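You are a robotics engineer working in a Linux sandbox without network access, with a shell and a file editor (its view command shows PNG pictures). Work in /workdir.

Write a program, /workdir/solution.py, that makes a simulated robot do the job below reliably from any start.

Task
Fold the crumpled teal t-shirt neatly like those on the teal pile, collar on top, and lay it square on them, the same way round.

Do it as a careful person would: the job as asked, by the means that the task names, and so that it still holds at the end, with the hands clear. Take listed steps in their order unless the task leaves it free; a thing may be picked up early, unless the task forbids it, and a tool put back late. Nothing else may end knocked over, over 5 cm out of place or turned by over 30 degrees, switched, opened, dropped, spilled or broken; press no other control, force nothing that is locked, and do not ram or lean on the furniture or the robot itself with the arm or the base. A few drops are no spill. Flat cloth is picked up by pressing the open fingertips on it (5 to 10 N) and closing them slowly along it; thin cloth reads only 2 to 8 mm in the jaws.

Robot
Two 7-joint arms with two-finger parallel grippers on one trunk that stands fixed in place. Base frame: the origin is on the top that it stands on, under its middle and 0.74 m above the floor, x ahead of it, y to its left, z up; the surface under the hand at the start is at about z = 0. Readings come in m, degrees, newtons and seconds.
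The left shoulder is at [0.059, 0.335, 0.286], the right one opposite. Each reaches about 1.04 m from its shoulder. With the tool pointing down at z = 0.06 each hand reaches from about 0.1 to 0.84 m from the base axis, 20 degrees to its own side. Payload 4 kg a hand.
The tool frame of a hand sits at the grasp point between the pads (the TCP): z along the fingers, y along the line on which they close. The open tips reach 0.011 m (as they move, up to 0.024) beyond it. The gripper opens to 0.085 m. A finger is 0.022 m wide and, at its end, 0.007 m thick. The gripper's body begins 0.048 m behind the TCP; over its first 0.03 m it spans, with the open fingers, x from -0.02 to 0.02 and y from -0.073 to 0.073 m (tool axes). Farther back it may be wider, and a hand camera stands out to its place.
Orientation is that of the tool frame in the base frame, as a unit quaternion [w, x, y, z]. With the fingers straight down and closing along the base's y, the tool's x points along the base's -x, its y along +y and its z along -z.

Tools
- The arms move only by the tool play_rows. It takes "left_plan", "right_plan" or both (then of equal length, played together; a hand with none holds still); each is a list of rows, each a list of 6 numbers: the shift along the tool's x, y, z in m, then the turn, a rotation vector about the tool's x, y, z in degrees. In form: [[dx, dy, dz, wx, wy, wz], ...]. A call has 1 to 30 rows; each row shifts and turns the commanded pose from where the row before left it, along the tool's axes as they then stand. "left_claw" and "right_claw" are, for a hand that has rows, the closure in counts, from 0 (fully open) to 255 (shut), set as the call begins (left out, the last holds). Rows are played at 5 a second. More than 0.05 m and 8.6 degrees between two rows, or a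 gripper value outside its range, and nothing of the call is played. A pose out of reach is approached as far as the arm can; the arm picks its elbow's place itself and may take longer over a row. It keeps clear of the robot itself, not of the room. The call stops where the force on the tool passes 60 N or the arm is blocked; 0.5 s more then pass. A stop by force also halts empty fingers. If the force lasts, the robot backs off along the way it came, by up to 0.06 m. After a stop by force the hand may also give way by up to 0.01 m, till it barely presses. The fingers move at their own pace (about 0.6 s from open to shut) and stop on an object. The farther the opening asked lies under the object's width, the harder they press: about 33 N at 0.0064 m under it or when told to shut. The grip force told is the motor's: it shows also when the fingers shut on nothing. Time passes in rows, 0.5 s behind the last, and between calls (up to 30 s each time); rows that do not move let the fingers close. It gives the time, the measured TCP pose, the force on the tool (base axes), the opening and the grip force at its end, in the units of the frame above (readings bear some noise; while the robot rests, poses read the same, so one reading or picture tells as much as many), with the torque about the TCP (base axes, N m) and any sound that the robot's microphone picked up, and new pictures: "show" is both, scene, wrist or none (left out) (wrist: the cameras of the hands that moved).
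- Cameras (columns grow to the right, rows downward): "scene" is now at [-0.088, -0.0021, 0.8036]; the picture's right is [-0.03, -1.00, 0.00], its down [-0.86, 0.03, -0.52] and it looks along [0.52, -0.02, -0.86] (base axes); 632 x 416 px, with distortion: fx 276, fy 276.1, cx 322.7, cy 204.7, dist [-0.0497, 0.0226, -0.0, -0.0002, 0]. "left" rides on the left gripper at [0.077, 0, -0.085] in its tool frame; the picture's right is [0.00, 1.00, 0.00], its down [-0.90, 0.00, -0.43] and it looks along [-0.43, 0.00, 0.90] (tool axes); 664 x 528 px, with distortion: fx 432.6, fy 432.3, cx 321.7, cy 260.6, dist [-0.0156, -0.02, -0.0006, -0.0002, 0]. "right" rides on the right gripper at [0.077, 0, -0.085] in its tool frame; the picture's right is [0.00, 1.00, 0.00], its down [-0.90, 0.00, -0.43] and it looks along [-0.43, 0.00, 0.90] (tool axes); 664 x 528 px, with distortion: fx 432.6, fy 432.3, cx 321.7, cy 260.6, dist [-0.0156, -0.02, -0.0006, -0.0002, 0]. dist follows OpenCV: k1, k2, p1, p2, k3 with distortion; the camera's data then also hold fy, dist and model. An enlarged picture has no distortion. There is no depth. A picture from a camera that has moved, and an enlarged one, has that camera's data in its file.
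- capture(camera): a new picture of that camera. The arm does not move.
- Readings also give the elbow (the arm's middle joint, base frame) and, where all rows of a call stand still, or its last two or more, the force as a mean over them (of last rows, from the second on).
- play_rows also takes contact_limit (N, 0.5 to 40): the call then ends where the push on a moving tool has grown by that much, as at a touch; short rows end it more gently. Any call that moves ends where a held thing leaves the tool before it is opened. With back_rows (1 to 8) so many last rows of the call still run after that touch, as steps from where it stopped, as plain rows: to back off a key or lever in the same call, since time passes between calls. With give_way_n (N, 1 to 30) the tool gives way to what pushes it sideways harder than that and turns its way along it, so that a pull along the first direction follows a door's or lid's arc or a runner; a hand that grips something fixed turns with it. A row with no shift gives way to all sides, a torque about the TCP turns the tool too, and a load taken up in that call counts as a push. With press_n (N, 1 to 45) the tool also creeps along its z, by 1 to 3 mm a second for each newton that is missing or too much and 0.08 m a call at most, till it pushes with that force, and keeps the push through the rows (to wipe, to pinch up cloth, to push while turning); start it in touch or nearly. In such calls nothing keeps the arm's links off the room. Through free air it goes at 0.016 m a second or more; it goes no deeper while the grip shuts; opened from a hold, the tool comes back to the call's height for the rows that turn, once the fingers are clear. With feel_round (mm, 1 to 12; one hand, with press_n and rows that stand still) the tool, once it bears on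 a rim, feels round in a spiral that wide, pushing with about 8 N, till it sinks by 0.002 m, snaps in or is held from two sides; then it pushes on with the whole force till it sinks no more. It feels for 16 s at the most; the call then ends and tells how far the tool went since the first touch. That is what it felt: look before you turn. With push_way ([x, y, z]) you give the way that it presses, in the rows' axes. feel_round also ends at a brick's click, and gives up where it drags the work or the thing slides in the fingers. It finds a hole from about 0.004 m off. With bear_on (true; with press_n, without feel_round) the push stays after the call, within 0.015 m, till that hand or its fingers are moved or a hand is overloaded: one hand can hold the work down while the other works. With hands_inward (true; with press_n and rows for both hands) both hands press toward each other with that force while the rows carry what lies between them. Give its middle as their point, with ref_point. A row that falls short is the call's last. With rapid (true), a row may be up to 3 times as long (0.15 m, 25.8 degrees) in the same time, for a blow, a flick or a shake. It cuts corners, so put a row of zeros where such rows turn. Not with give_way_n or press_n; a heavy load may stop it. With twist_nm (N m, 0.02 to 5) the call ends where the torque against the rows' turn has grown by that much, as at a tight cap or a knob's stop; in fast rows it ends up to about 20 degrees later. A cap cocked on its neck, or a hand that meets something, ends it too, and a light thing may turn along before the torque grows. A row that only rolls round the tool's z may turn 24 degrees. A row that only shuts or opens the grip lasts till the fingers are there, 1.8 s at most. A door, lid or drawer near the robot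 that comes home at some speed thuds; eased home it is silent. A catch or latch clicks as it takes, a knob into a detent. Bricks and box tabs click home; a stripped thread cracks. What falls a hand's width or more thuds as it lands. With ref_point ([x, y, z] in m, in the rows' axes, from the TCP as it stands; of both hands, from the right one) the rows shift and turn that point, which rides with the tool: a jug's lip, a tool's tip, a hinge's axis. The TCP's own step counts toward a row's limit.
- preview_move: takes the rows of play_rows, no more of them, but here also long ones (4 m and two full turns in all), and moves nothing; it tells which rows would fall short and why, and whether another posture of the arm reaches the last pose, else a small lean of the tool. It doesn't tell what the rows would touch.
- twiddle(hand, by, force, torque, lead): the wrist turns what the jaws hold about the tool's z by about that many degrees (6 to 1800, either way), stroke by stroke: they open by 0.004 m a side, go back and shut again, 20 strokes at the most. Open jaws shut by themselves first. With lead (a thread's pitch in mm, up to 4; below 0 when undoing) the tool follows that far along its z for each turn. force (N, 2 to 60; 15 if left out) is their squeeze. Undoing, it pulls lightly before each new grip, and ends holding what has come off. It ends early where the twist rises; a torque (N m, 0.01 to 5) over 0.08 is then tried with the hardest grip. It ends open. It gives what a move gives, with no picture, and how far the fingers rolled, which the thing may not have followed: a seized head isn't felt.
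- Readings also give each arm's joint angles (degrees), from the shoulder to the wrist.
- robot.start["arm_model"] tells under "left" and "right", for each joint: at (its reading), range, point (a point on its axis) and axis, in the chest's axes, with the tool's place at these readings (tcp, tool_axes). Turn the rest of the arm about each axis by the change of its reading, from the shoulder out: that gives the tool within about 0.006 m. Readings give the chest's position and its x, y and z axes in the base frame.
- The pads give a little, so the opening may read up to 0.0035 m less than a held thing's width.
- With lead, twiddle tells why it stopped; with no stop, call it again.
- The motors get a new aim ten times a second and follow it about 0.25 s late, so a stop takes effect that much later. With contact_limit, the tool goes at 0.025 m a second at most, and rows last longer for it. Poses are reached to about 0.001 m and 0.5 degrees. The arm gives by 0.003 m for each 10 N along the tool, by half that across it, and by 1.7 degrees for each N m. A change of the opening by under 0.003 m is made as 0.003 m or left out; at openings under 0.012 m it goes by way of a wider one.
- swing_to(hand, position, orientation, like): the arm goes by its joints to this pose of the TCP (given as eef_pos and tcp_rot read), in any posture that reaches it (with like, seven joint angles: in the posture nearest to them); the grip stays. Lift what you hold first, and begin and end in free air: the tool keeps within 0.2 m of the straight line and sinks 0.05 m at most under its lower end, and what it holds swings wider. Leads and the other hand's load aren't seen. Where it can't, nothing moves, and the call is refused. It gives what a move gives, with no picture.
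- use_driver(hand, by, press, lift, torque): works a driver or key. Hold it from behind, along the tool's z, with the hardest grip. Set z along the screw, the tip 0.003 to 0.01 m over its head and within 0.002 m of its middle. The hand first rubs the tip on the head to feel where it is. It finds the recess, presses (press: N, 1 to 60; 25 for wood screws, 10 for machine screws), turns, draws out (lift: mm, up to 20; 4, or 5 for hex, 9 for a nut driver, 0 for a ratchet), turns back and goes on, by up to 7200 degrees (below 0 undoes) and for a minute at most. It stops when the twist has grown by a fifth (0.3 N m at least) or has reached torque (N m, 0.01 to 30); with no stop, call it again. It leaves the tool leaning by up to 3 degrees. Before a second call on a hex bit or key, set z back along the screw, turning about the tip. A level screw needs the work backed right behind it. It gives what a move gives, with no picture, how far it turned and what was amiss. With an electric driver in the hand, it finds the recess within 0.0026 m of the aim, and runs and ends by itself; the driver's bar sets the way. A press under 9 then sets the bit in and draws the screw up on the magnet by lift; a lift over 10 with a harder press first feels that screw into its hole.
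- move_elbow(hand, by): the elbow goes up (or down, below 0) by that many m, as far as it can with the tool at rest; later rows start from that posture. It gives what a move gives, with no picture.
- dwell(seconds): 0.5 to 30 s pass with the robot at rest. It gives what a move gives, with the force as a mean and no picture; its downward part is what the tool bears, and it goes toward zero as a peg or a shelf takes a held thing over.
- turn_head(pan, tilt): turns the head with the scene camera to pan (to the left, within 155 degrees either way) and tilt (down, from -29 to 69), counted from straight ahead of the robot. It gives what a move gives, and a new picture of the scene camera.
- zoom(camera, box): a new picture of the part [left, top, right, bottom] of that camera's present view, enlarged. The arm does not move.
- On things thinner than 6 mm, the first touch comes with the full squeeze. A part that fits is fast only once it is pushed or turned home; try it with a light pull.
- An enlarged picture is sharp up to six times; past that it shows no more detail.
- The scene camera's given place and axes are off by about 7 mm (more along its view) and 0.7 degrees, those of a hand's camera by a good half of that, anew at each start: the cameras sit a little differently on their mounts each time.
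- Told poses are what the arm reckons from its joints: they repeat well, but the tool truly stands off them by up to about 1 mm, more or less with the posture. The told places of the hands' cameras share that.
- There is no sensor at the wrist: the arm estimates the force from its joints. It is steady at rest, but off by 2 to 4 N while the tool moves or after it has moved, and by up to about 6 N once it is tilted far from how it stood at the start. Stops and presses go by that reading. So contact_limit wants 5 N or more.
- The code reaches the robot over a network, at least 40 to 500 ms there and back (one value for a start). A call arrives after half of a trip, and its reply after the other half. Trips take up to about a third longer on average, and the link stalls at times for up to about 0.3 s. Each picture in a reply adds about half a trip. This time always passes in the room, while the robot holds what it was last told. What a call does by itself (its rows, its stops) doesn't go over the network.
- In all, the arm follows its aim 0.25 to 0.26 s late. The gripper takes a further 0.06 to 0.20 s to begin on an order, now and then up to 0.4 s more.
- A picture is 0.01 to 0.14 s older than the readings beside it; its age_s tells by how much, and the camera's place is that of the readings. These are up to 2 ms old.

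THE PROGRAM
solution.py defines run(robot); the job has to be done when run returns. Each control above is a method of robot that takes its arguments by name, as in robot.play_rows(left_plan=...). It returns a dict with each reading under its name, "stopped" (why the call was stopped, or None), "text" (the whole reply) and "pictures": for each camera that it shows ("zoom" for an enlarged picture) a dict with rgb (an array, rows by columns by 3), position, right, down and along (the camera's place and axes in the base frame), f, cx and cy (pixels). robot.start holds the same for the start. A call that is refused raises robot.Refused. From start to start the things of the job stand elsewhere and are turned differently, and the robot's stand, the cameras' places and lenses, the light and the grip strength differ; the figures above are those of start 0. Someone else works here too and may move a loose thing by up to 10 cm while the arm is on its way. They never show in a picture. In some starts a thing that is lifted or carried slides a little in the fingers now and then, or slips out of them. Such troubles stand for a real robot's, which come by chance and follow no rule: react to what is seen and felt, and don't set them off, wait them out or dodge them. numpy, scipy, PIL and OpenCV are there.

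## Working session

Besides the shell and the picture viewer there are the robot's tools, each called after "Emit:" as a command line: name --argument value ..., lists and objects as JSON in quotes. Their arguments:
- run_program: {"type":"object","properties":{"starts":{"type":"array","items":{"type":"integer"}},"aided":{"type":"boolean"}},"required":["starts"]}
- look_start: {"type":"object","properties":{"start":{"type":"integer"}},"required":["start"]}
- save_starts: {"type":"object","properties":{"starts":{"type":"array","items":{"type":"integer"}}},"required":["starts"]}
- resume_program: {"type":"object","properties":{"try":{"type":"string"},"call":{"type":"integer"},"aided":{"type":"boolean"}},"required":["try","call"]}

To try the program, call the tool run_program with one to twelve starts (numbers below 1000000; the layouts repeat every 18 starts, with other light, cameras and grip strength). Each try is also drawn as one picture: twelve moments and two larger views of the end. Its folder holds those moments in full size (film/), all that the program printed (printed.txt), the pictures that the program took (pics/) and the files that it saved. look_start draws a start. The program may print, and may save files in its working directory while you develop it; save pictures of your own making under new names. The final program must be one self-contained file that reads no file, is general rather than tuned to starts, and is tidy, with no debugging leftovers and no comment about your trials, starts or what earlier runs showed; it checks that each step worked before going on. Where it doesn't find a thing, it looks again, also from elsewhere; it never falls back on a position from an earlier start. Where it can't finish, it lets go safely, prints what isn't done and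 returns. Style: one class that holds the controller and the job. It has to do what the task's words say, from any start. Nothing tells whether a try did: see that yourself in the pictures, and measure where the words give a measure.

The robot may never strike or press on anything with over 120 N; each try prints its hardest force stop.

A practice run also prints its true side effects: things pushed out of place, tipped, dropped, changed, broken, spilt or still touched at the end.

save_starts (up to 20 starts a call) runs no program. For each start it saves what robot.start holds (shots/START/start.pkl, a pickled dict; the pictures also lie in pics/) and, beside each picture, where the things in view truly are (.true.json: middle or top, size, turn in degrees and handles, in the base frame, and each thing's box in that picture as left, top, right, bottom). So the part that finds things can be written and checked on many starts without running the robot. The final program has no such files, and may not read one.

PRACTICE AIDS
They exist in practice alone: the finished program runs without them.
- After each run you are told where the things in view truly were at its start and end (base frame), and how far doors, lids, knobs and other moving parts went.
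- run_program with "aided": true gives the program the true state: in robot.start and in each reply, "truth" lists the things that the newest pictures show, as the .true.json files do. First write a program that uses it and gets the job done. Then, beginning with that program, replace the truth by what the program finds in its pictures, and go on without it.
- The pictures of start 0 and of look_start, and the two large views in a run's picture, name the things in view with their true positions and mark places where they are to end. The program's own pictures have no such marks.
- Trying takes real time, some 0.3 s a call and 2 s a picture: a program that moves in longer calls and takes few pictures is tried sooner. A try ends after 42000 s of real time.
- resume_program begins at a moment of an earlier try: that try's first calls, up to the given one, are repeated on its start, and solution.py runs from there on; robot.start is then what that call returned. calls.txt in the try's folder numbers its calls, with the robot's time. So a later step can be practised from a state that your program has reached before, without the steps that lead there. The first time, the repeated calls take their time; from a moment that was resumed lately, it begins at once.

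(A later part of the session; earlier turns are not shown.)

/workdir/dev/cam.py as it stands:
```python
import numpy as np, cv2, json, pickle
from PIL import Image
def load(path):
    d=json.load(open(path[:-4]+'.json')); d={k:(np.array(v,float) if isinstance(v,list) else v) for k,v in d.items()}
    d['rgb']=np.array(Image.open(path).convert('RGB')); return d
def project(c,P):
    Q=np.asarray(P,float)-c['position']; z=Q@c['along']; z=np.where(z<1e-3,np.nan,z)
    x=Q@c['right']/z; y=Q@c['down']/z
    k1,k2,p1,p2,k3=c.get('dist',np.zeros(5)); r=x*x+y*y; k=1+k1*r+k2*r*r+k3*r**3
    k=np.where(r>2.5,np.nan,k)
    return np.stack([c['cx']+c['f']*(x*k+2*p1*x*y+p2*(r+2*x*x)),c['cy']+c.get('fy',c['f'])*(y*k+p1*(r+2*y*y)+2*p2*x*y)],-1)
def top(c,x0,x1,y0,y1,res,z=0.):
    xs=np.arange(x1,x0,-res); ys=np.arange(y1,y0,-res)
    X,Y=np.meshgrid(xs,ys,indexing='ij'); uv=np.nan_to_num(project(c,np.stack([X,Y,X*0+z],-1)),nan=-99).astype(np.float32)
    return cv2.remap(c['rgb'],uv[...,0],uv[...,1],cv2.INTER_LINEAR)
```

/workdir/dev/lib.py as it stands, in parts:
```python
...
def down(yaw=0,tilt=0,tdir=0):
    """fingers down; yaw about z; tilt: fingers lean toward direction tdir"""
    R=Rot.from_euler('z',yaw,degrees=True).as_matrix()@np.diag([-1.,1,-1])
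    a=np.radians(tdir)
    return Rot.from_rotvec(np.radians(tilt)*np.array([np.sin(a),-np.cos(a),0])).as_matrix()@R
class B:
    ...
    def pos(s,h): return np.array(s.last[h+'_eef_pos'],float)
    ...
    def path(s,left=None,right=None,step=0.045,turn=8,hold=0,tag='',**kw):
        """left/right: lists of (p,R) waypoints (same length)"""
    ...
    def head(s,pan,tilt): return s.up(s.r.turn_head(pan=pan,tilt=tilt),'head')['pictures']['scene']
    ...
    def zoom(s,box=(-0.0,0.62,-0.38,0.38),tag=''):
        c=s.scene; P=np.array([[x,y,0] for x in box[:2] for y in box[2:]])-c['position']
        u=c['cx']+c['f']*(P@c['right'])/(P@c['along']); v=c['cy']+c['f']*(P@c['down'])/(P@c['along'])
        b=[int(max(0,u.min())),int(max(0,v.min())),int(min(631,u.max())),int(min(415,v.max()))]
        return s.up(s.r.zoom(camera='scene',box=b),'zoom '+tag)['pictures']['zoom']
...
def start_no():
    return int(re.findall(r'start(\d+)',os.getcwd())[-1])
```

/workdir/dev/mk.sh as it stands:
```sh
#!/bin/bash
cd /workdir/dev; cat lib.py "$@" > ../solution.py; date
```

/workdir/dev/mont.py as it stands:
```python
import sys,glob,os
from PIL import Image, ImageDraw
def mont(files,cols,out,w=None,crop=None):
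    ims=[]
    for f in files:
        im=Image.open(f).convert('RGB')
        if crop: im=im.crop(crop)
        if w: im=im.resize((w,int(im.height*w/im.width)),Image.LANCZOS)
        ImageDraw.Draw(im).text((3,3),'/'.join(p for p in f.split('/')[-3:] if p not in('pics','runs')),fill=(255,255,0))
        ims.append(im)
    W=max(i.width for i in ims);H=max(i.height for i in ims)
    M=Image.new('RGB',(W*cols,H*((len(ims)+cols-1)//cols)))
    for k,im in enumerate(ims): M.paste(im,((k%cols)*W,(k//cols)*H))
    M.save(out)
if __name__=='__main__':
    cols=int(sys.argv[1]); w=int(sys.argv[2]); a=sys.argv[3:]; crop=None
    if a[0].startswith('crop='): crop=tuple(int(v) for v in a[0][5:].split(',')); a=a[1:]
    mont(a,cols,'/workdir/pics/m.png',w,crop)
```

View /workdir/pics/a0.png

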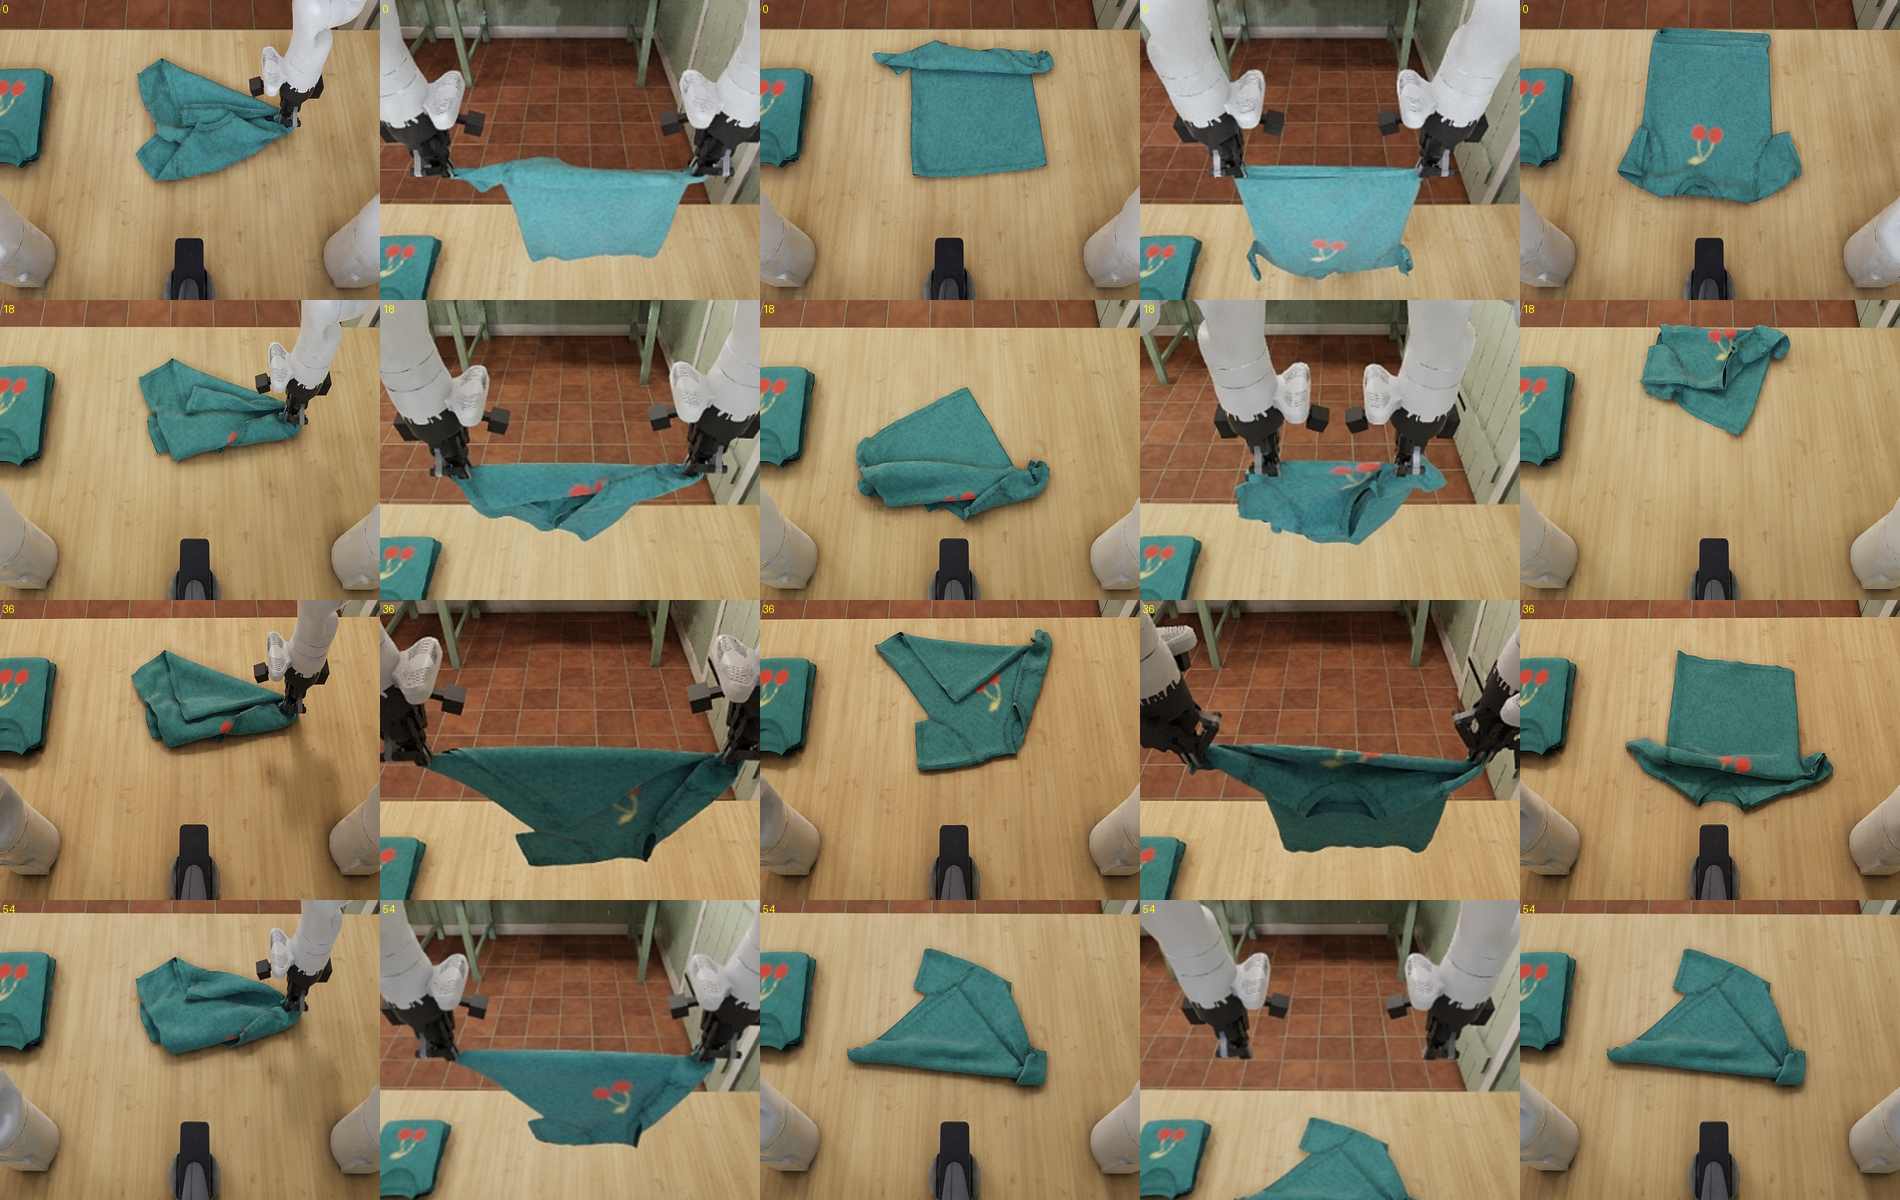

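View /workdir/pics/a1.png

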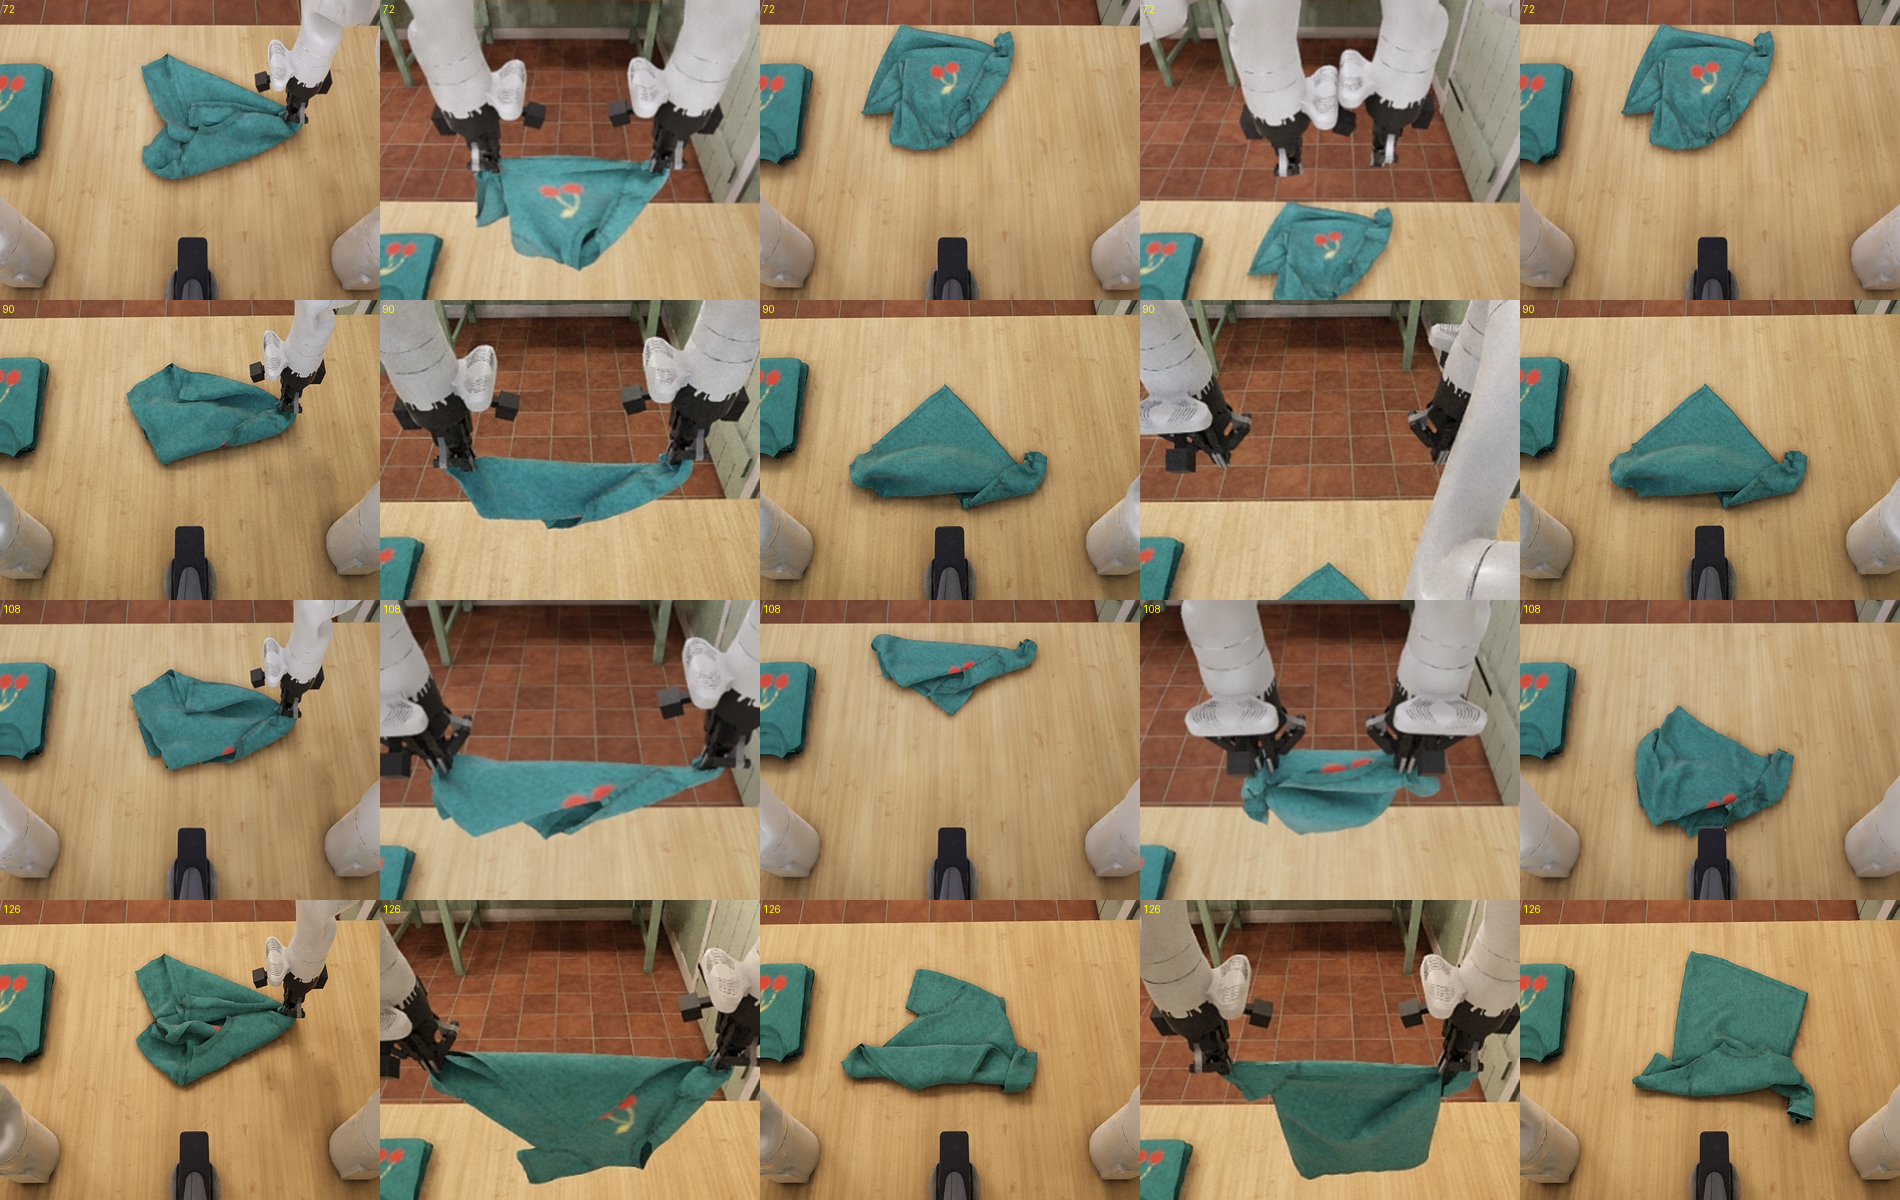

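```bash
cd /workdir/dev; python3 - <<'EOF'
from cam import *
import glob
def grid(im,x1,y1,res,st=0.05):
    im=im.copy()
    for x in np.arange(-1,1,st):
        r=int(round((x1-x)/res)); cv2.line(im,(0,r),(8,r),(255,0,0),1); cv2.putText(im,f'{x:.2f}',(10,r+4),0,0.35,(255,0,0))
    for y in np.arange(-1,1,st):
        r=int(round((y1-y)/res)); cv2.line(im,(r,0),(r,8),(255,0,0),1); cv2.putText(im,f'{y:.2f}',(r-14,20),0,0.35,(255,0,0))
    return im
out=[]
for f in ['004_start0/pics/038_right.png','004_start54/pics/039_right.png','004_start36/pics/023_zoom.png']:
    c=load('../runs/'+f); out.append(grid(top(c,0.1,0.62,-0.3,0.3,0.001,0.004),0.62,0.3,0.001))
c=load('../runs/002_start0/pics/001_left.png'); out.append(grid(top(c,0.1,0.62,0.14,0.74,0.001,0.04),0.62,0.74,0.001))
out=[o[:520,:600] for o in out]
Image.fromarray(np.vstack([np.hstack(out[:2]),np.hstack(out[2:])])).save('../pics/m.png')
EOF
grep -v truth ../runs/004_start54/log.txt | sed -n 19,24p| cut -c1-220;  grep -v truth ../runs/004_start90/log.txt | sed -n 16,24p| cut -c1-220
```

```text
16[head] t=43.0 w=821 stop=None  l: [0.3609 0.3579 0.3609] F[-0.9 -0.6 -1.5] o=0.0396 g=0.1 r: [ 0.3594 -0.36    0.3597] F[ 0.4 -0.6  1.2] o=0.04 g=0.0
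17[zoom laid] t=43.0 w=823 stop=None  l: [0.3609 0.3579 0.3609] F[-0.9 -0.6 -1.5] o=0.0396 g=0.1 r: [ 0.3594 -0.36    0.3597] F[ 0.4 -0.6  1.2] o=0.04 g=0.0
18[pinch down] t=47.4 w=831 stop=None  l: [0.2356 0.2153 0.0775] F[ 0.5  1.9 -1. ] o=0.0448 g=0.0 r: [ 0.3499 -0.0075  0.0654] F[ 1.1 -0.3  3.4] o=0.0452 g=0.1
     ! left hand out of reach, approached as far as the arm can: row 11 (row 11: joint 4 at its end (1 is at the shoulder); short by 0.013 m and 0.0 degrees)
19[claw255] t=48.8 w=837 stop=None  l: [0.2358 0.2154 0.0776] F[ 0.6  1.8 -0.9] o=0.0 g=22.4 r: [ 0.3501 -0.0076  0.0658] F[ 1.  -0.2  3.6] o=0.0 g=25.5
20[lift] t=52.1 w=845 stop=None  l: [0.329  0.1091 0.4207] F[-0.2  1.6 -0.6] o=0.0 g=22.8 r: [ 0.3299 -0.1081  0.4211] F[0.8 2.2 1.8] o=0.0 g=25.8
14[park] t=42.9 w=1028 stop=None  l: [0.36   0.3596 0.36  ] F[ 0.  -1.2  0.8] o=0.0403 g=0.1 r: [ 0.3604 -0.3614  0.3603] F[-1.1  0.3 -0.6] o=0.04 g=0.0
15[head] t=44.2 w=1033 stop=None  l: [0.36   0.3598 0.3599] F[ 0.1 -1.1  0.7] o=0.0403 g=0.1 r: [ 0.361  -0.3607  0.3605] F[-1.2  0.1 -0.2] o=0.04 g=0.0
16[zoom laid] t=44.2 w=1034 stop=None  l: [0.36   0.3598 0.3599] F[ 0.1 -1.1  0.7] o=0.0403 g=0.1 r: [ 0.361  -0.3607  0.3605] F[-1.2  0.1 -0.2] o=0.04 g=0.0
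17[pinch down] t=48.5 w=1044 stop=None  l: [0.2163 0.1919 0.0789] F[ 0.3 -1.5  0.4] o=0.0455 g=0.1 r: [0.3618 0.01   0.0648] F[-1.8  2.9 -0.1] o=0.0452 g=0.0
     ! left hand out of reach, approached as far as the arm can: row 15 (row 15: joint 4 at its end (1 is at the shoulder); short by 0.013 m and 0.0 degrees)
18[claw255] t=50.0 w=1050 stop=None  l: [0.2163 0.1921 0.0789] F[ 0.2 -1.3  0.6] o=0.0 g=25.4 r: [0.362  0.01   0.0648] F[-1.9  2.9 -0.1] o=0.0 g=25.3
19[lift] t=52.8 w=1057 stop=None  l: [0.3298 0.1096 0.4208] F[ 0.2 -2.2 -0.1] o=0.0 g=24.8 r: [ 0.3283 -0.1089  0.4205] F[-0.9  2.6 -1.5] o=0.0 g=25.9
20[stretch] t=55.5 w=1063 stop=None  l: [0.3298 0.1595 0.4196] F[ 2.1 -4.1  1.2] o=0.0 g=25.2 r: [ 0.33   -0.1596  0.4202] F[-0.6  2.2 -0.8] o=0.0 g=25.9
span 0.30410062676215477
```

View /workdir/pics/m.png

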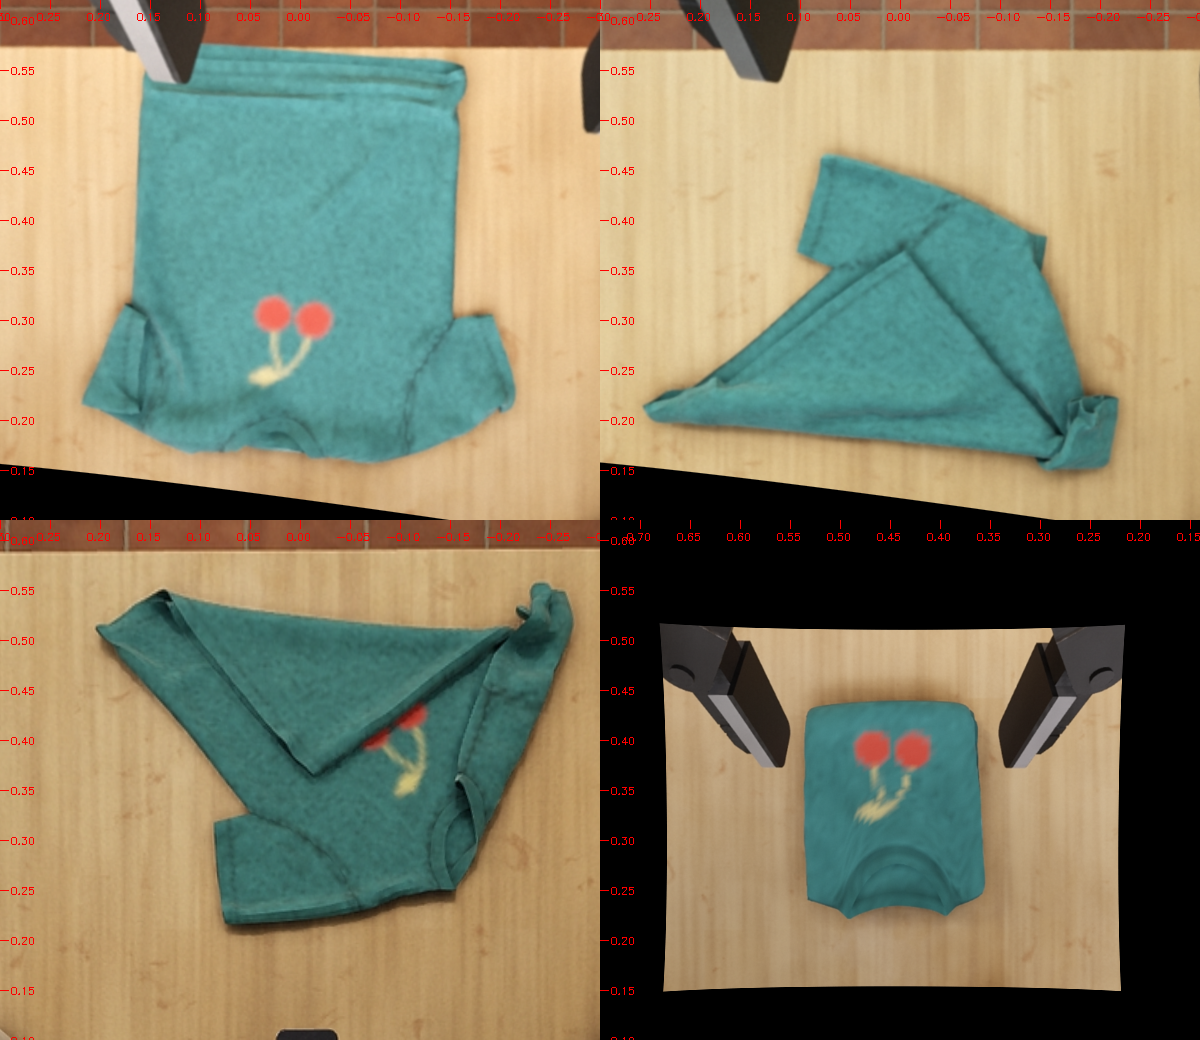

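```bash
cd /workdir/dev; for s in 0 18 90 108 36 54 126 72; do echo $s $(grep -A0 "^8\[claw" ../runs/004_start$s/log.txt | grep -o "o=[0-9.]* g=[0-9.]*" | head -1) $(grep "^10\[" ../runs/004_start$s/log.txt | grep -o "o=[0-9.]* g=[0-9.]*" ) $(grep span ../runs/004_start$s/log.txt | head -1); done
cat > e4.py <<'EOF'
def pose(x,y,z,az,lx=0,ly=0):
    R=Rot.from_rotvec(np.radians([ly,-lx,0])).as_matrix()@down(az-180)
    return ([x,y,z],R)
def seq(a,b,n=4): return [pose(*(np.array(a,float)+(np.array(b,float)-np.array(a,float))*i/n)) for i in range(1,n+1)]
def run(robot):
    b=B(robot); rec=[]
    cur={'left':[*b.pos('left'),-180,0,0],'right':[*b.pos('right'),180,0,0]}
    def mv(show='none',**t):
        k={} if show=='none' else dict(show=show)
        r=b.path(**{h:seq(cur[h],t[h]) for h in t},**k); cur.update(t)
        rec.append((t,{k:v for k,v in r.items() if k!='pictures'}))
    b.scene=b.head(0,62)
    mv(left=[0.42,0.22,0.36,-60,0,0],right=[0.42,-0.22,0.36,60,0,0],show='wrist')
    mv(left=[0.42,0.22,0.36,0,15,0],right=[0.42,-0.22,0.36,0,15,0],show='wrist')
    mv(left=[0.36,0.26,0.36,60,0,0],right=[0.36,-0.26,0.36,-60,0,0],show='both')
    b.zoom(); b.zoom((0.05,0.55,0,0.6)); b.zoom((0.05,0.55,-0.6,0.0))
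    if start_no()==0:
        mv(left=[0.3,0.16,0.3,0,-25,0],right=[0.3,-0.2,0.3,0,0,0],show='both')
        mv(left=[0.42,0.12,0.35,60,-10,-45],right=[0.25,-0.15,0.25,0,0,0],show='both')
        mv(left=[0.36,0.26,0.36,60,0,0],right=[0.36,-0.26,0.36,-60,0,0])
        mv(left=[0.13,0.15,0.43,0,0,0],right=[0.13,-0.15,0.43,0,0,0],show='scene')
        mv(left=[0.11,0.15,0.08,0,-5,15],right=[0.11,-0.15,0.08,0,-5,-15],show='scene')
        mv(left=[0.52,0.15,0.15,0,0,0],right=[0.52,-0.15,0.15,0,0,0],show='scene')
        mv(left=[0.45,0.1,0.2,0,0,0],right=[0.16,0.0,0.2,60,0,0],show='scene')
        mv(left=[0.45,0.2,0.12,0,0,0],right=[0.17,0.17,0.12,60,0,0],show='scene')
        mv(left=[0.45,0.3,0.3,0,0,0],right=[0.25,-0.1,0.3,0,0,0])
    b.head(80,45); b.head(-80,45); b.head(150,50)
    pickle.dump(rec,open('rec.pkl','wb'))
EOF
./mk.sh e4.py
```

```text
0 o=0.0036 g=32.9 o=0.0036 g=32.6 o=0.004 g=33.1 span 0.40820261105054634
18 o=0.0079 g=28.2 o=0.0072 g=26.8 o=0.0041 g=35.8 span 0.3504185271712424
90 o=0.0087 g=14.6 o=0.0075 g=12.2 o=0.0041 g=31.9 span 0.30410062676215477
108 o=0.0064 g=21.9 o=0.0061 g=21.5 o=0.0041 g=42.3 span 0.3549174232176689
36 o=0.0036 g=30.3 o=0.0032 g=30.2 o=0.004 g=29.8 span 0.42840306719733007
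54 o=0.0036 g=31.9 o=0.0036 g=32.1 o=0.004 g=31.5 span 0.4225025714210146
126 o=0.0043 g=20.9 o=0.0043 g=20.6 o=0.0043 g=19.0 span 0.42050621120714227
72 o=0.0064 g=11.8 o=0.0049 g=26.5 o=0.0043 g=26.9 span 0.2478335785245105
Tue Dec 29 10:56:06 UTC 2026
```

Emit:
run_program --starts '[0,2,4,13,15]'

```text
start 0: the program ran to its end; ended at 47 s after 19 calls; force stops 0; side effects: none; picture: runs/005_start0/film.png
truly, at the start (base frame, m): teal t-shirt middle [0.361, 0.02, 0.026], its own corners (two of the hem, then the upper outer ends) [[0.344, 0.029, 0.001], [0.37, -0.033, 0.001], [0.387, -0.071, 0.005], [0.305, 0.101, 0.001]], the middle of its top edge [0.346, -0.094, 0.001], 23% lying open; folded teal t-shirt middle [0.332, 0.443, 0.031], turned 91.0 degrees; folded teal t-shirt middle [0.334, 0.44, 0.01], turned 89.0 degrees
truly, at the end (base frame, m): teal t-shirt middle [0.361, 0.02, 0.026], its own corners (two of the hem, then the upper outer ends) [[0.344, 0.029, 0.001], [0.37, -0.033, 0.001], [0.387, -0.071, 0.005], [0.305, 0.101, 0.001]], the middle of its top edge [0.346, -0.094, 0.001], 23% lying open

start 2: the program ran to its end; ended at 17 s after 10 calls; force stops 0; side effects: none; picture: runs/005_start2/film.png
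truly, at the start (base frame, m): teal t-shirt middle [0.241, 0.077, 0.026], its own corners (two of the hem, then the upper outer ends) [[0.222, 0.078, 0.001], [0.272, 0.034, 0.001], [0.304, 0.006, 0.005], [0.156, 0.126, 0.001]], the middle of its top edge [0.277, -0.032, 0.001], 24% lying open; folded teal t-shirt middle [0.232, 0.543, 0.031], turned 91.0 degrees; folded teal t-shirt middle [0.234, 0.54, 0.01], turned 89.0 degrees
truly, at the end (base frame, m): teal t-shirt middle [0.241, 0.077, 0.026], its own corners (two of the hem, then the upper outer ends) [[0.222, 0.078, 0.001], [0.272, 0.034, 0.001], [0.304, 0.006, 0.005], [0.156, 0.126, 0.001]], the middle of its top edge [0.277, -0.032, 0.001], 24% lying open; folded teal t-shirt middle [0.232, 0.543, 0.031], turned 91.0 degrees; folded teal t-shirt middle [0.234, 0.54, 0.01], turned 89.0 degrees

start 4: the program ran to its end; ended at 17 s after 10 calls; force stops 0; side effects: none; picture: runs/005_start4/film.png
truly, at the start (base frame, m): teal t-shirt middle [0.225, -0.24, 0.026], its own corners (two of the hem, then the upper outer ends) [[0.241, -0.25, 0.001], [0.219, -0.187, 0.001], [0.204, -0.148, 0.005], [0.276, -0.325, 0.001]], the middle of its top edge [0.246, -0.127, 0.001], 24% lying open; folded teal t-shirt middle [0.168, -0.643, 0.031], turned -89.0 degrees
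truly, at the end (base frame, m): teal t-shirt middle [0.225, -0.24, 0.026], its own corners (two of the hem, then the upper outer ends) [[0.241, -0.25, 0.001], [0.219, -0.187, 0.001], [0.204, -0.148, 0.005], [0.276, -0.325, 0.001]], the middle of its top edge [0.246, -0.127, 0.001], 24% lying open

start 13: the program ran to its end; ended at 21 s after 10 calls; force stops 0; side effects: none; picture: runs/005_start13/film.png
truly, at the start (base frame, m): teal t-shirt middle [0.182, 0.077, 0.026], its own corners (two of the hem, then the upper outer ends) [[0.176, 0.095, 0.001], [0.153, 0.032, 0.001], [0.139, -0.008, 0.005], [0.196, 0.174, 0.001]], the middle of its top edge [0.094, 0.003, 0.001], 24% lying open; folded teal t-shirt middle [0.548, 0.361, 0.031], turned 46.0 degrees; folded teal t-shirt middle [0.547, 0.358, 0.01], turned 44.0 degrees
truly, at the end (base frame, m): teal t-shirt middle [0.182, 0.077, 0.026], its own corners (two of the hem, then the upper outer ends) [[0.176, 0.095, 0.001], [0.153, 0.032, 0.001], [0.139, -0.008, 0.005], [0.196, 0.174, 0.001]], the middle of its top edge [0.094, 0.003, 0.001], 24% lying open; folded teal t-shirt middle [0.548, 0.361, 0.031], turned 46.0 degrees; folded teal t-shirt middle [0.547, 0.358, 0.01], turned 44.0 degrees

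start 15: the program ran to its end; ended at 17 s after 10 calls; force stops 0; side effects: none; picture: runs/005_start15/film.png
truly, at the start (base frame, m): teal t-shirt middle [0.306, -0.278, 0.026], its own corners (two of the hem, then the upper outer ends) [[0.287, -0.277, 0.001], [0.338, -0.321, 0.001], [0.37, -0.348, 0.005], [0.22, -0.23, 0.001]], the middle of its top edge [0.344, -0.387, 0.001], 24% lying open; folded teal t-shirt middle [0.332, 0.143, 0.031], turned 91.0 degrees; folded teal t-shirt middle [0.334, 0.14, 0.01], turned 89.0 degrees
truly, at the end (base frame, m): teal t-shirt middle [0.306, -0.278, 0.026], its own corners (two of the hem, then the upper outer ends) [[0.287, -0.277, 0.001], [0.338, -0.321, 0.001], [0.37, -0.348, 0.005], [0.22, -0.23, 0.001]], the middle of its top edge [0.344, -0.387, 0.001], 24% lying open; folded teal t-shirt middle [0.332, 0.143, 0.031], turned 91.0 degrees; folded teal t-shirt middle [0.334, 0.14, 0.01], turned 89.0 degrees
```

```bash
cd /workdir/runs; grep -h -e '!' -e 'stop=[^N]' 005*/log.txt | cut -c1-200; ls 005_start0/pics/*.png | xargs -n1 basename | tr '\n' ' '; python3 ../dev/mont.py 4 480 $(ls 005_start0/pics/*.png | tail -n +14)
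```

```text
19[head] t=46.4 w=102 stop=the robot was blocked; the commanded pos  l: [0.4515 0.2991 0.2993] F[ 0.6 -0.4 -0.2] o=0.0852 g=0.1 r: [ 0.25   -0.1004  0.3005] F[0.6 1.6 1.2] o=0.0852 g=0.0
     ! right hand out of reach, approached as far as the arm can: row 9 (row 9: joint 6, 7 at its end (1 is at the shoulder); short by 0.008 m and 4.0 degrees)
     ! right hand out of reach, approached as far as the arm can: row 1 (row 1: joint 6, 7 at its end (1 is at the shoulder); short by 0.014 m and 8.0 degrees)
     ! right hand out of reach, approached as far as the arm can: row 1 (row 1: joint 6, 7 at its end (1 is at the shoulder); short by 0.007 m and 7.0 degrees)
10[head] t=16.7 w=45 stop=the robot was blocked; the commanded pos  l: [0.4331 0.1263 0.362 ] F[-0.3  0.1 -0.5] o=0.0853 g=0.1 r: [ 0.4115 -0.3416  0.352 ] F[-0.1  0.9  0.4] o=0.0853 g=0.0
     ! left hand out of reach, approached as far as the arm can: row 10 (row 10: joint 6, 7 at its end (1 is at the shoulder); short by 0.013 m and 4.0 degrees)
     ! left hand out of reach, approached as far as the arm can: row 1 (row 1: joint 6, 7 at its end (1 is at the shoulder); short by 0.018 m and 7.0 degrees)
     ! left hand out of reach, approached as far as the arm can: row 1 (row 1: joint 6, 7 at its end (1 is at the shoulder); short by 0.01 m and 7.0 degrees)
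     ! right hand out of reach, approached as far as the arm can: row 9 (row 9: joint 6, 7 at its end (1 is at the shoulder); short by 0.008 m and 3.0 degrees)
     ! right hand out of reach, approached as far as the arm can: row 1 (row 1: joint 6, 7 at its end (1 is at the shoulder); short by 0.017 m and 8.0 degrees)
     ! right hand out of reach, approached as far as the arm can: row 1 (row 1: joint 6, 7 at its end (1 is at the shoulder); short by 0.009 m and 7.0 degrees)
000_left.png 000_right.png 000_scene.png 001_scene.png 002_left.png 002_right.png 003_left.png 003_right.png 005_left.png 005_right.png 005_scene.png 006_zoom.png 007_zoom.png 008_zoom.png 009_left.png 009_right.png 009_scene.png 010_left.png 010_right.png 010_scene.png 012_scene.png 013_scene.png 014_scene.png 015_scene.png 016_scene.png 018_scene.png 019_scene.png 020_scene.png 
```

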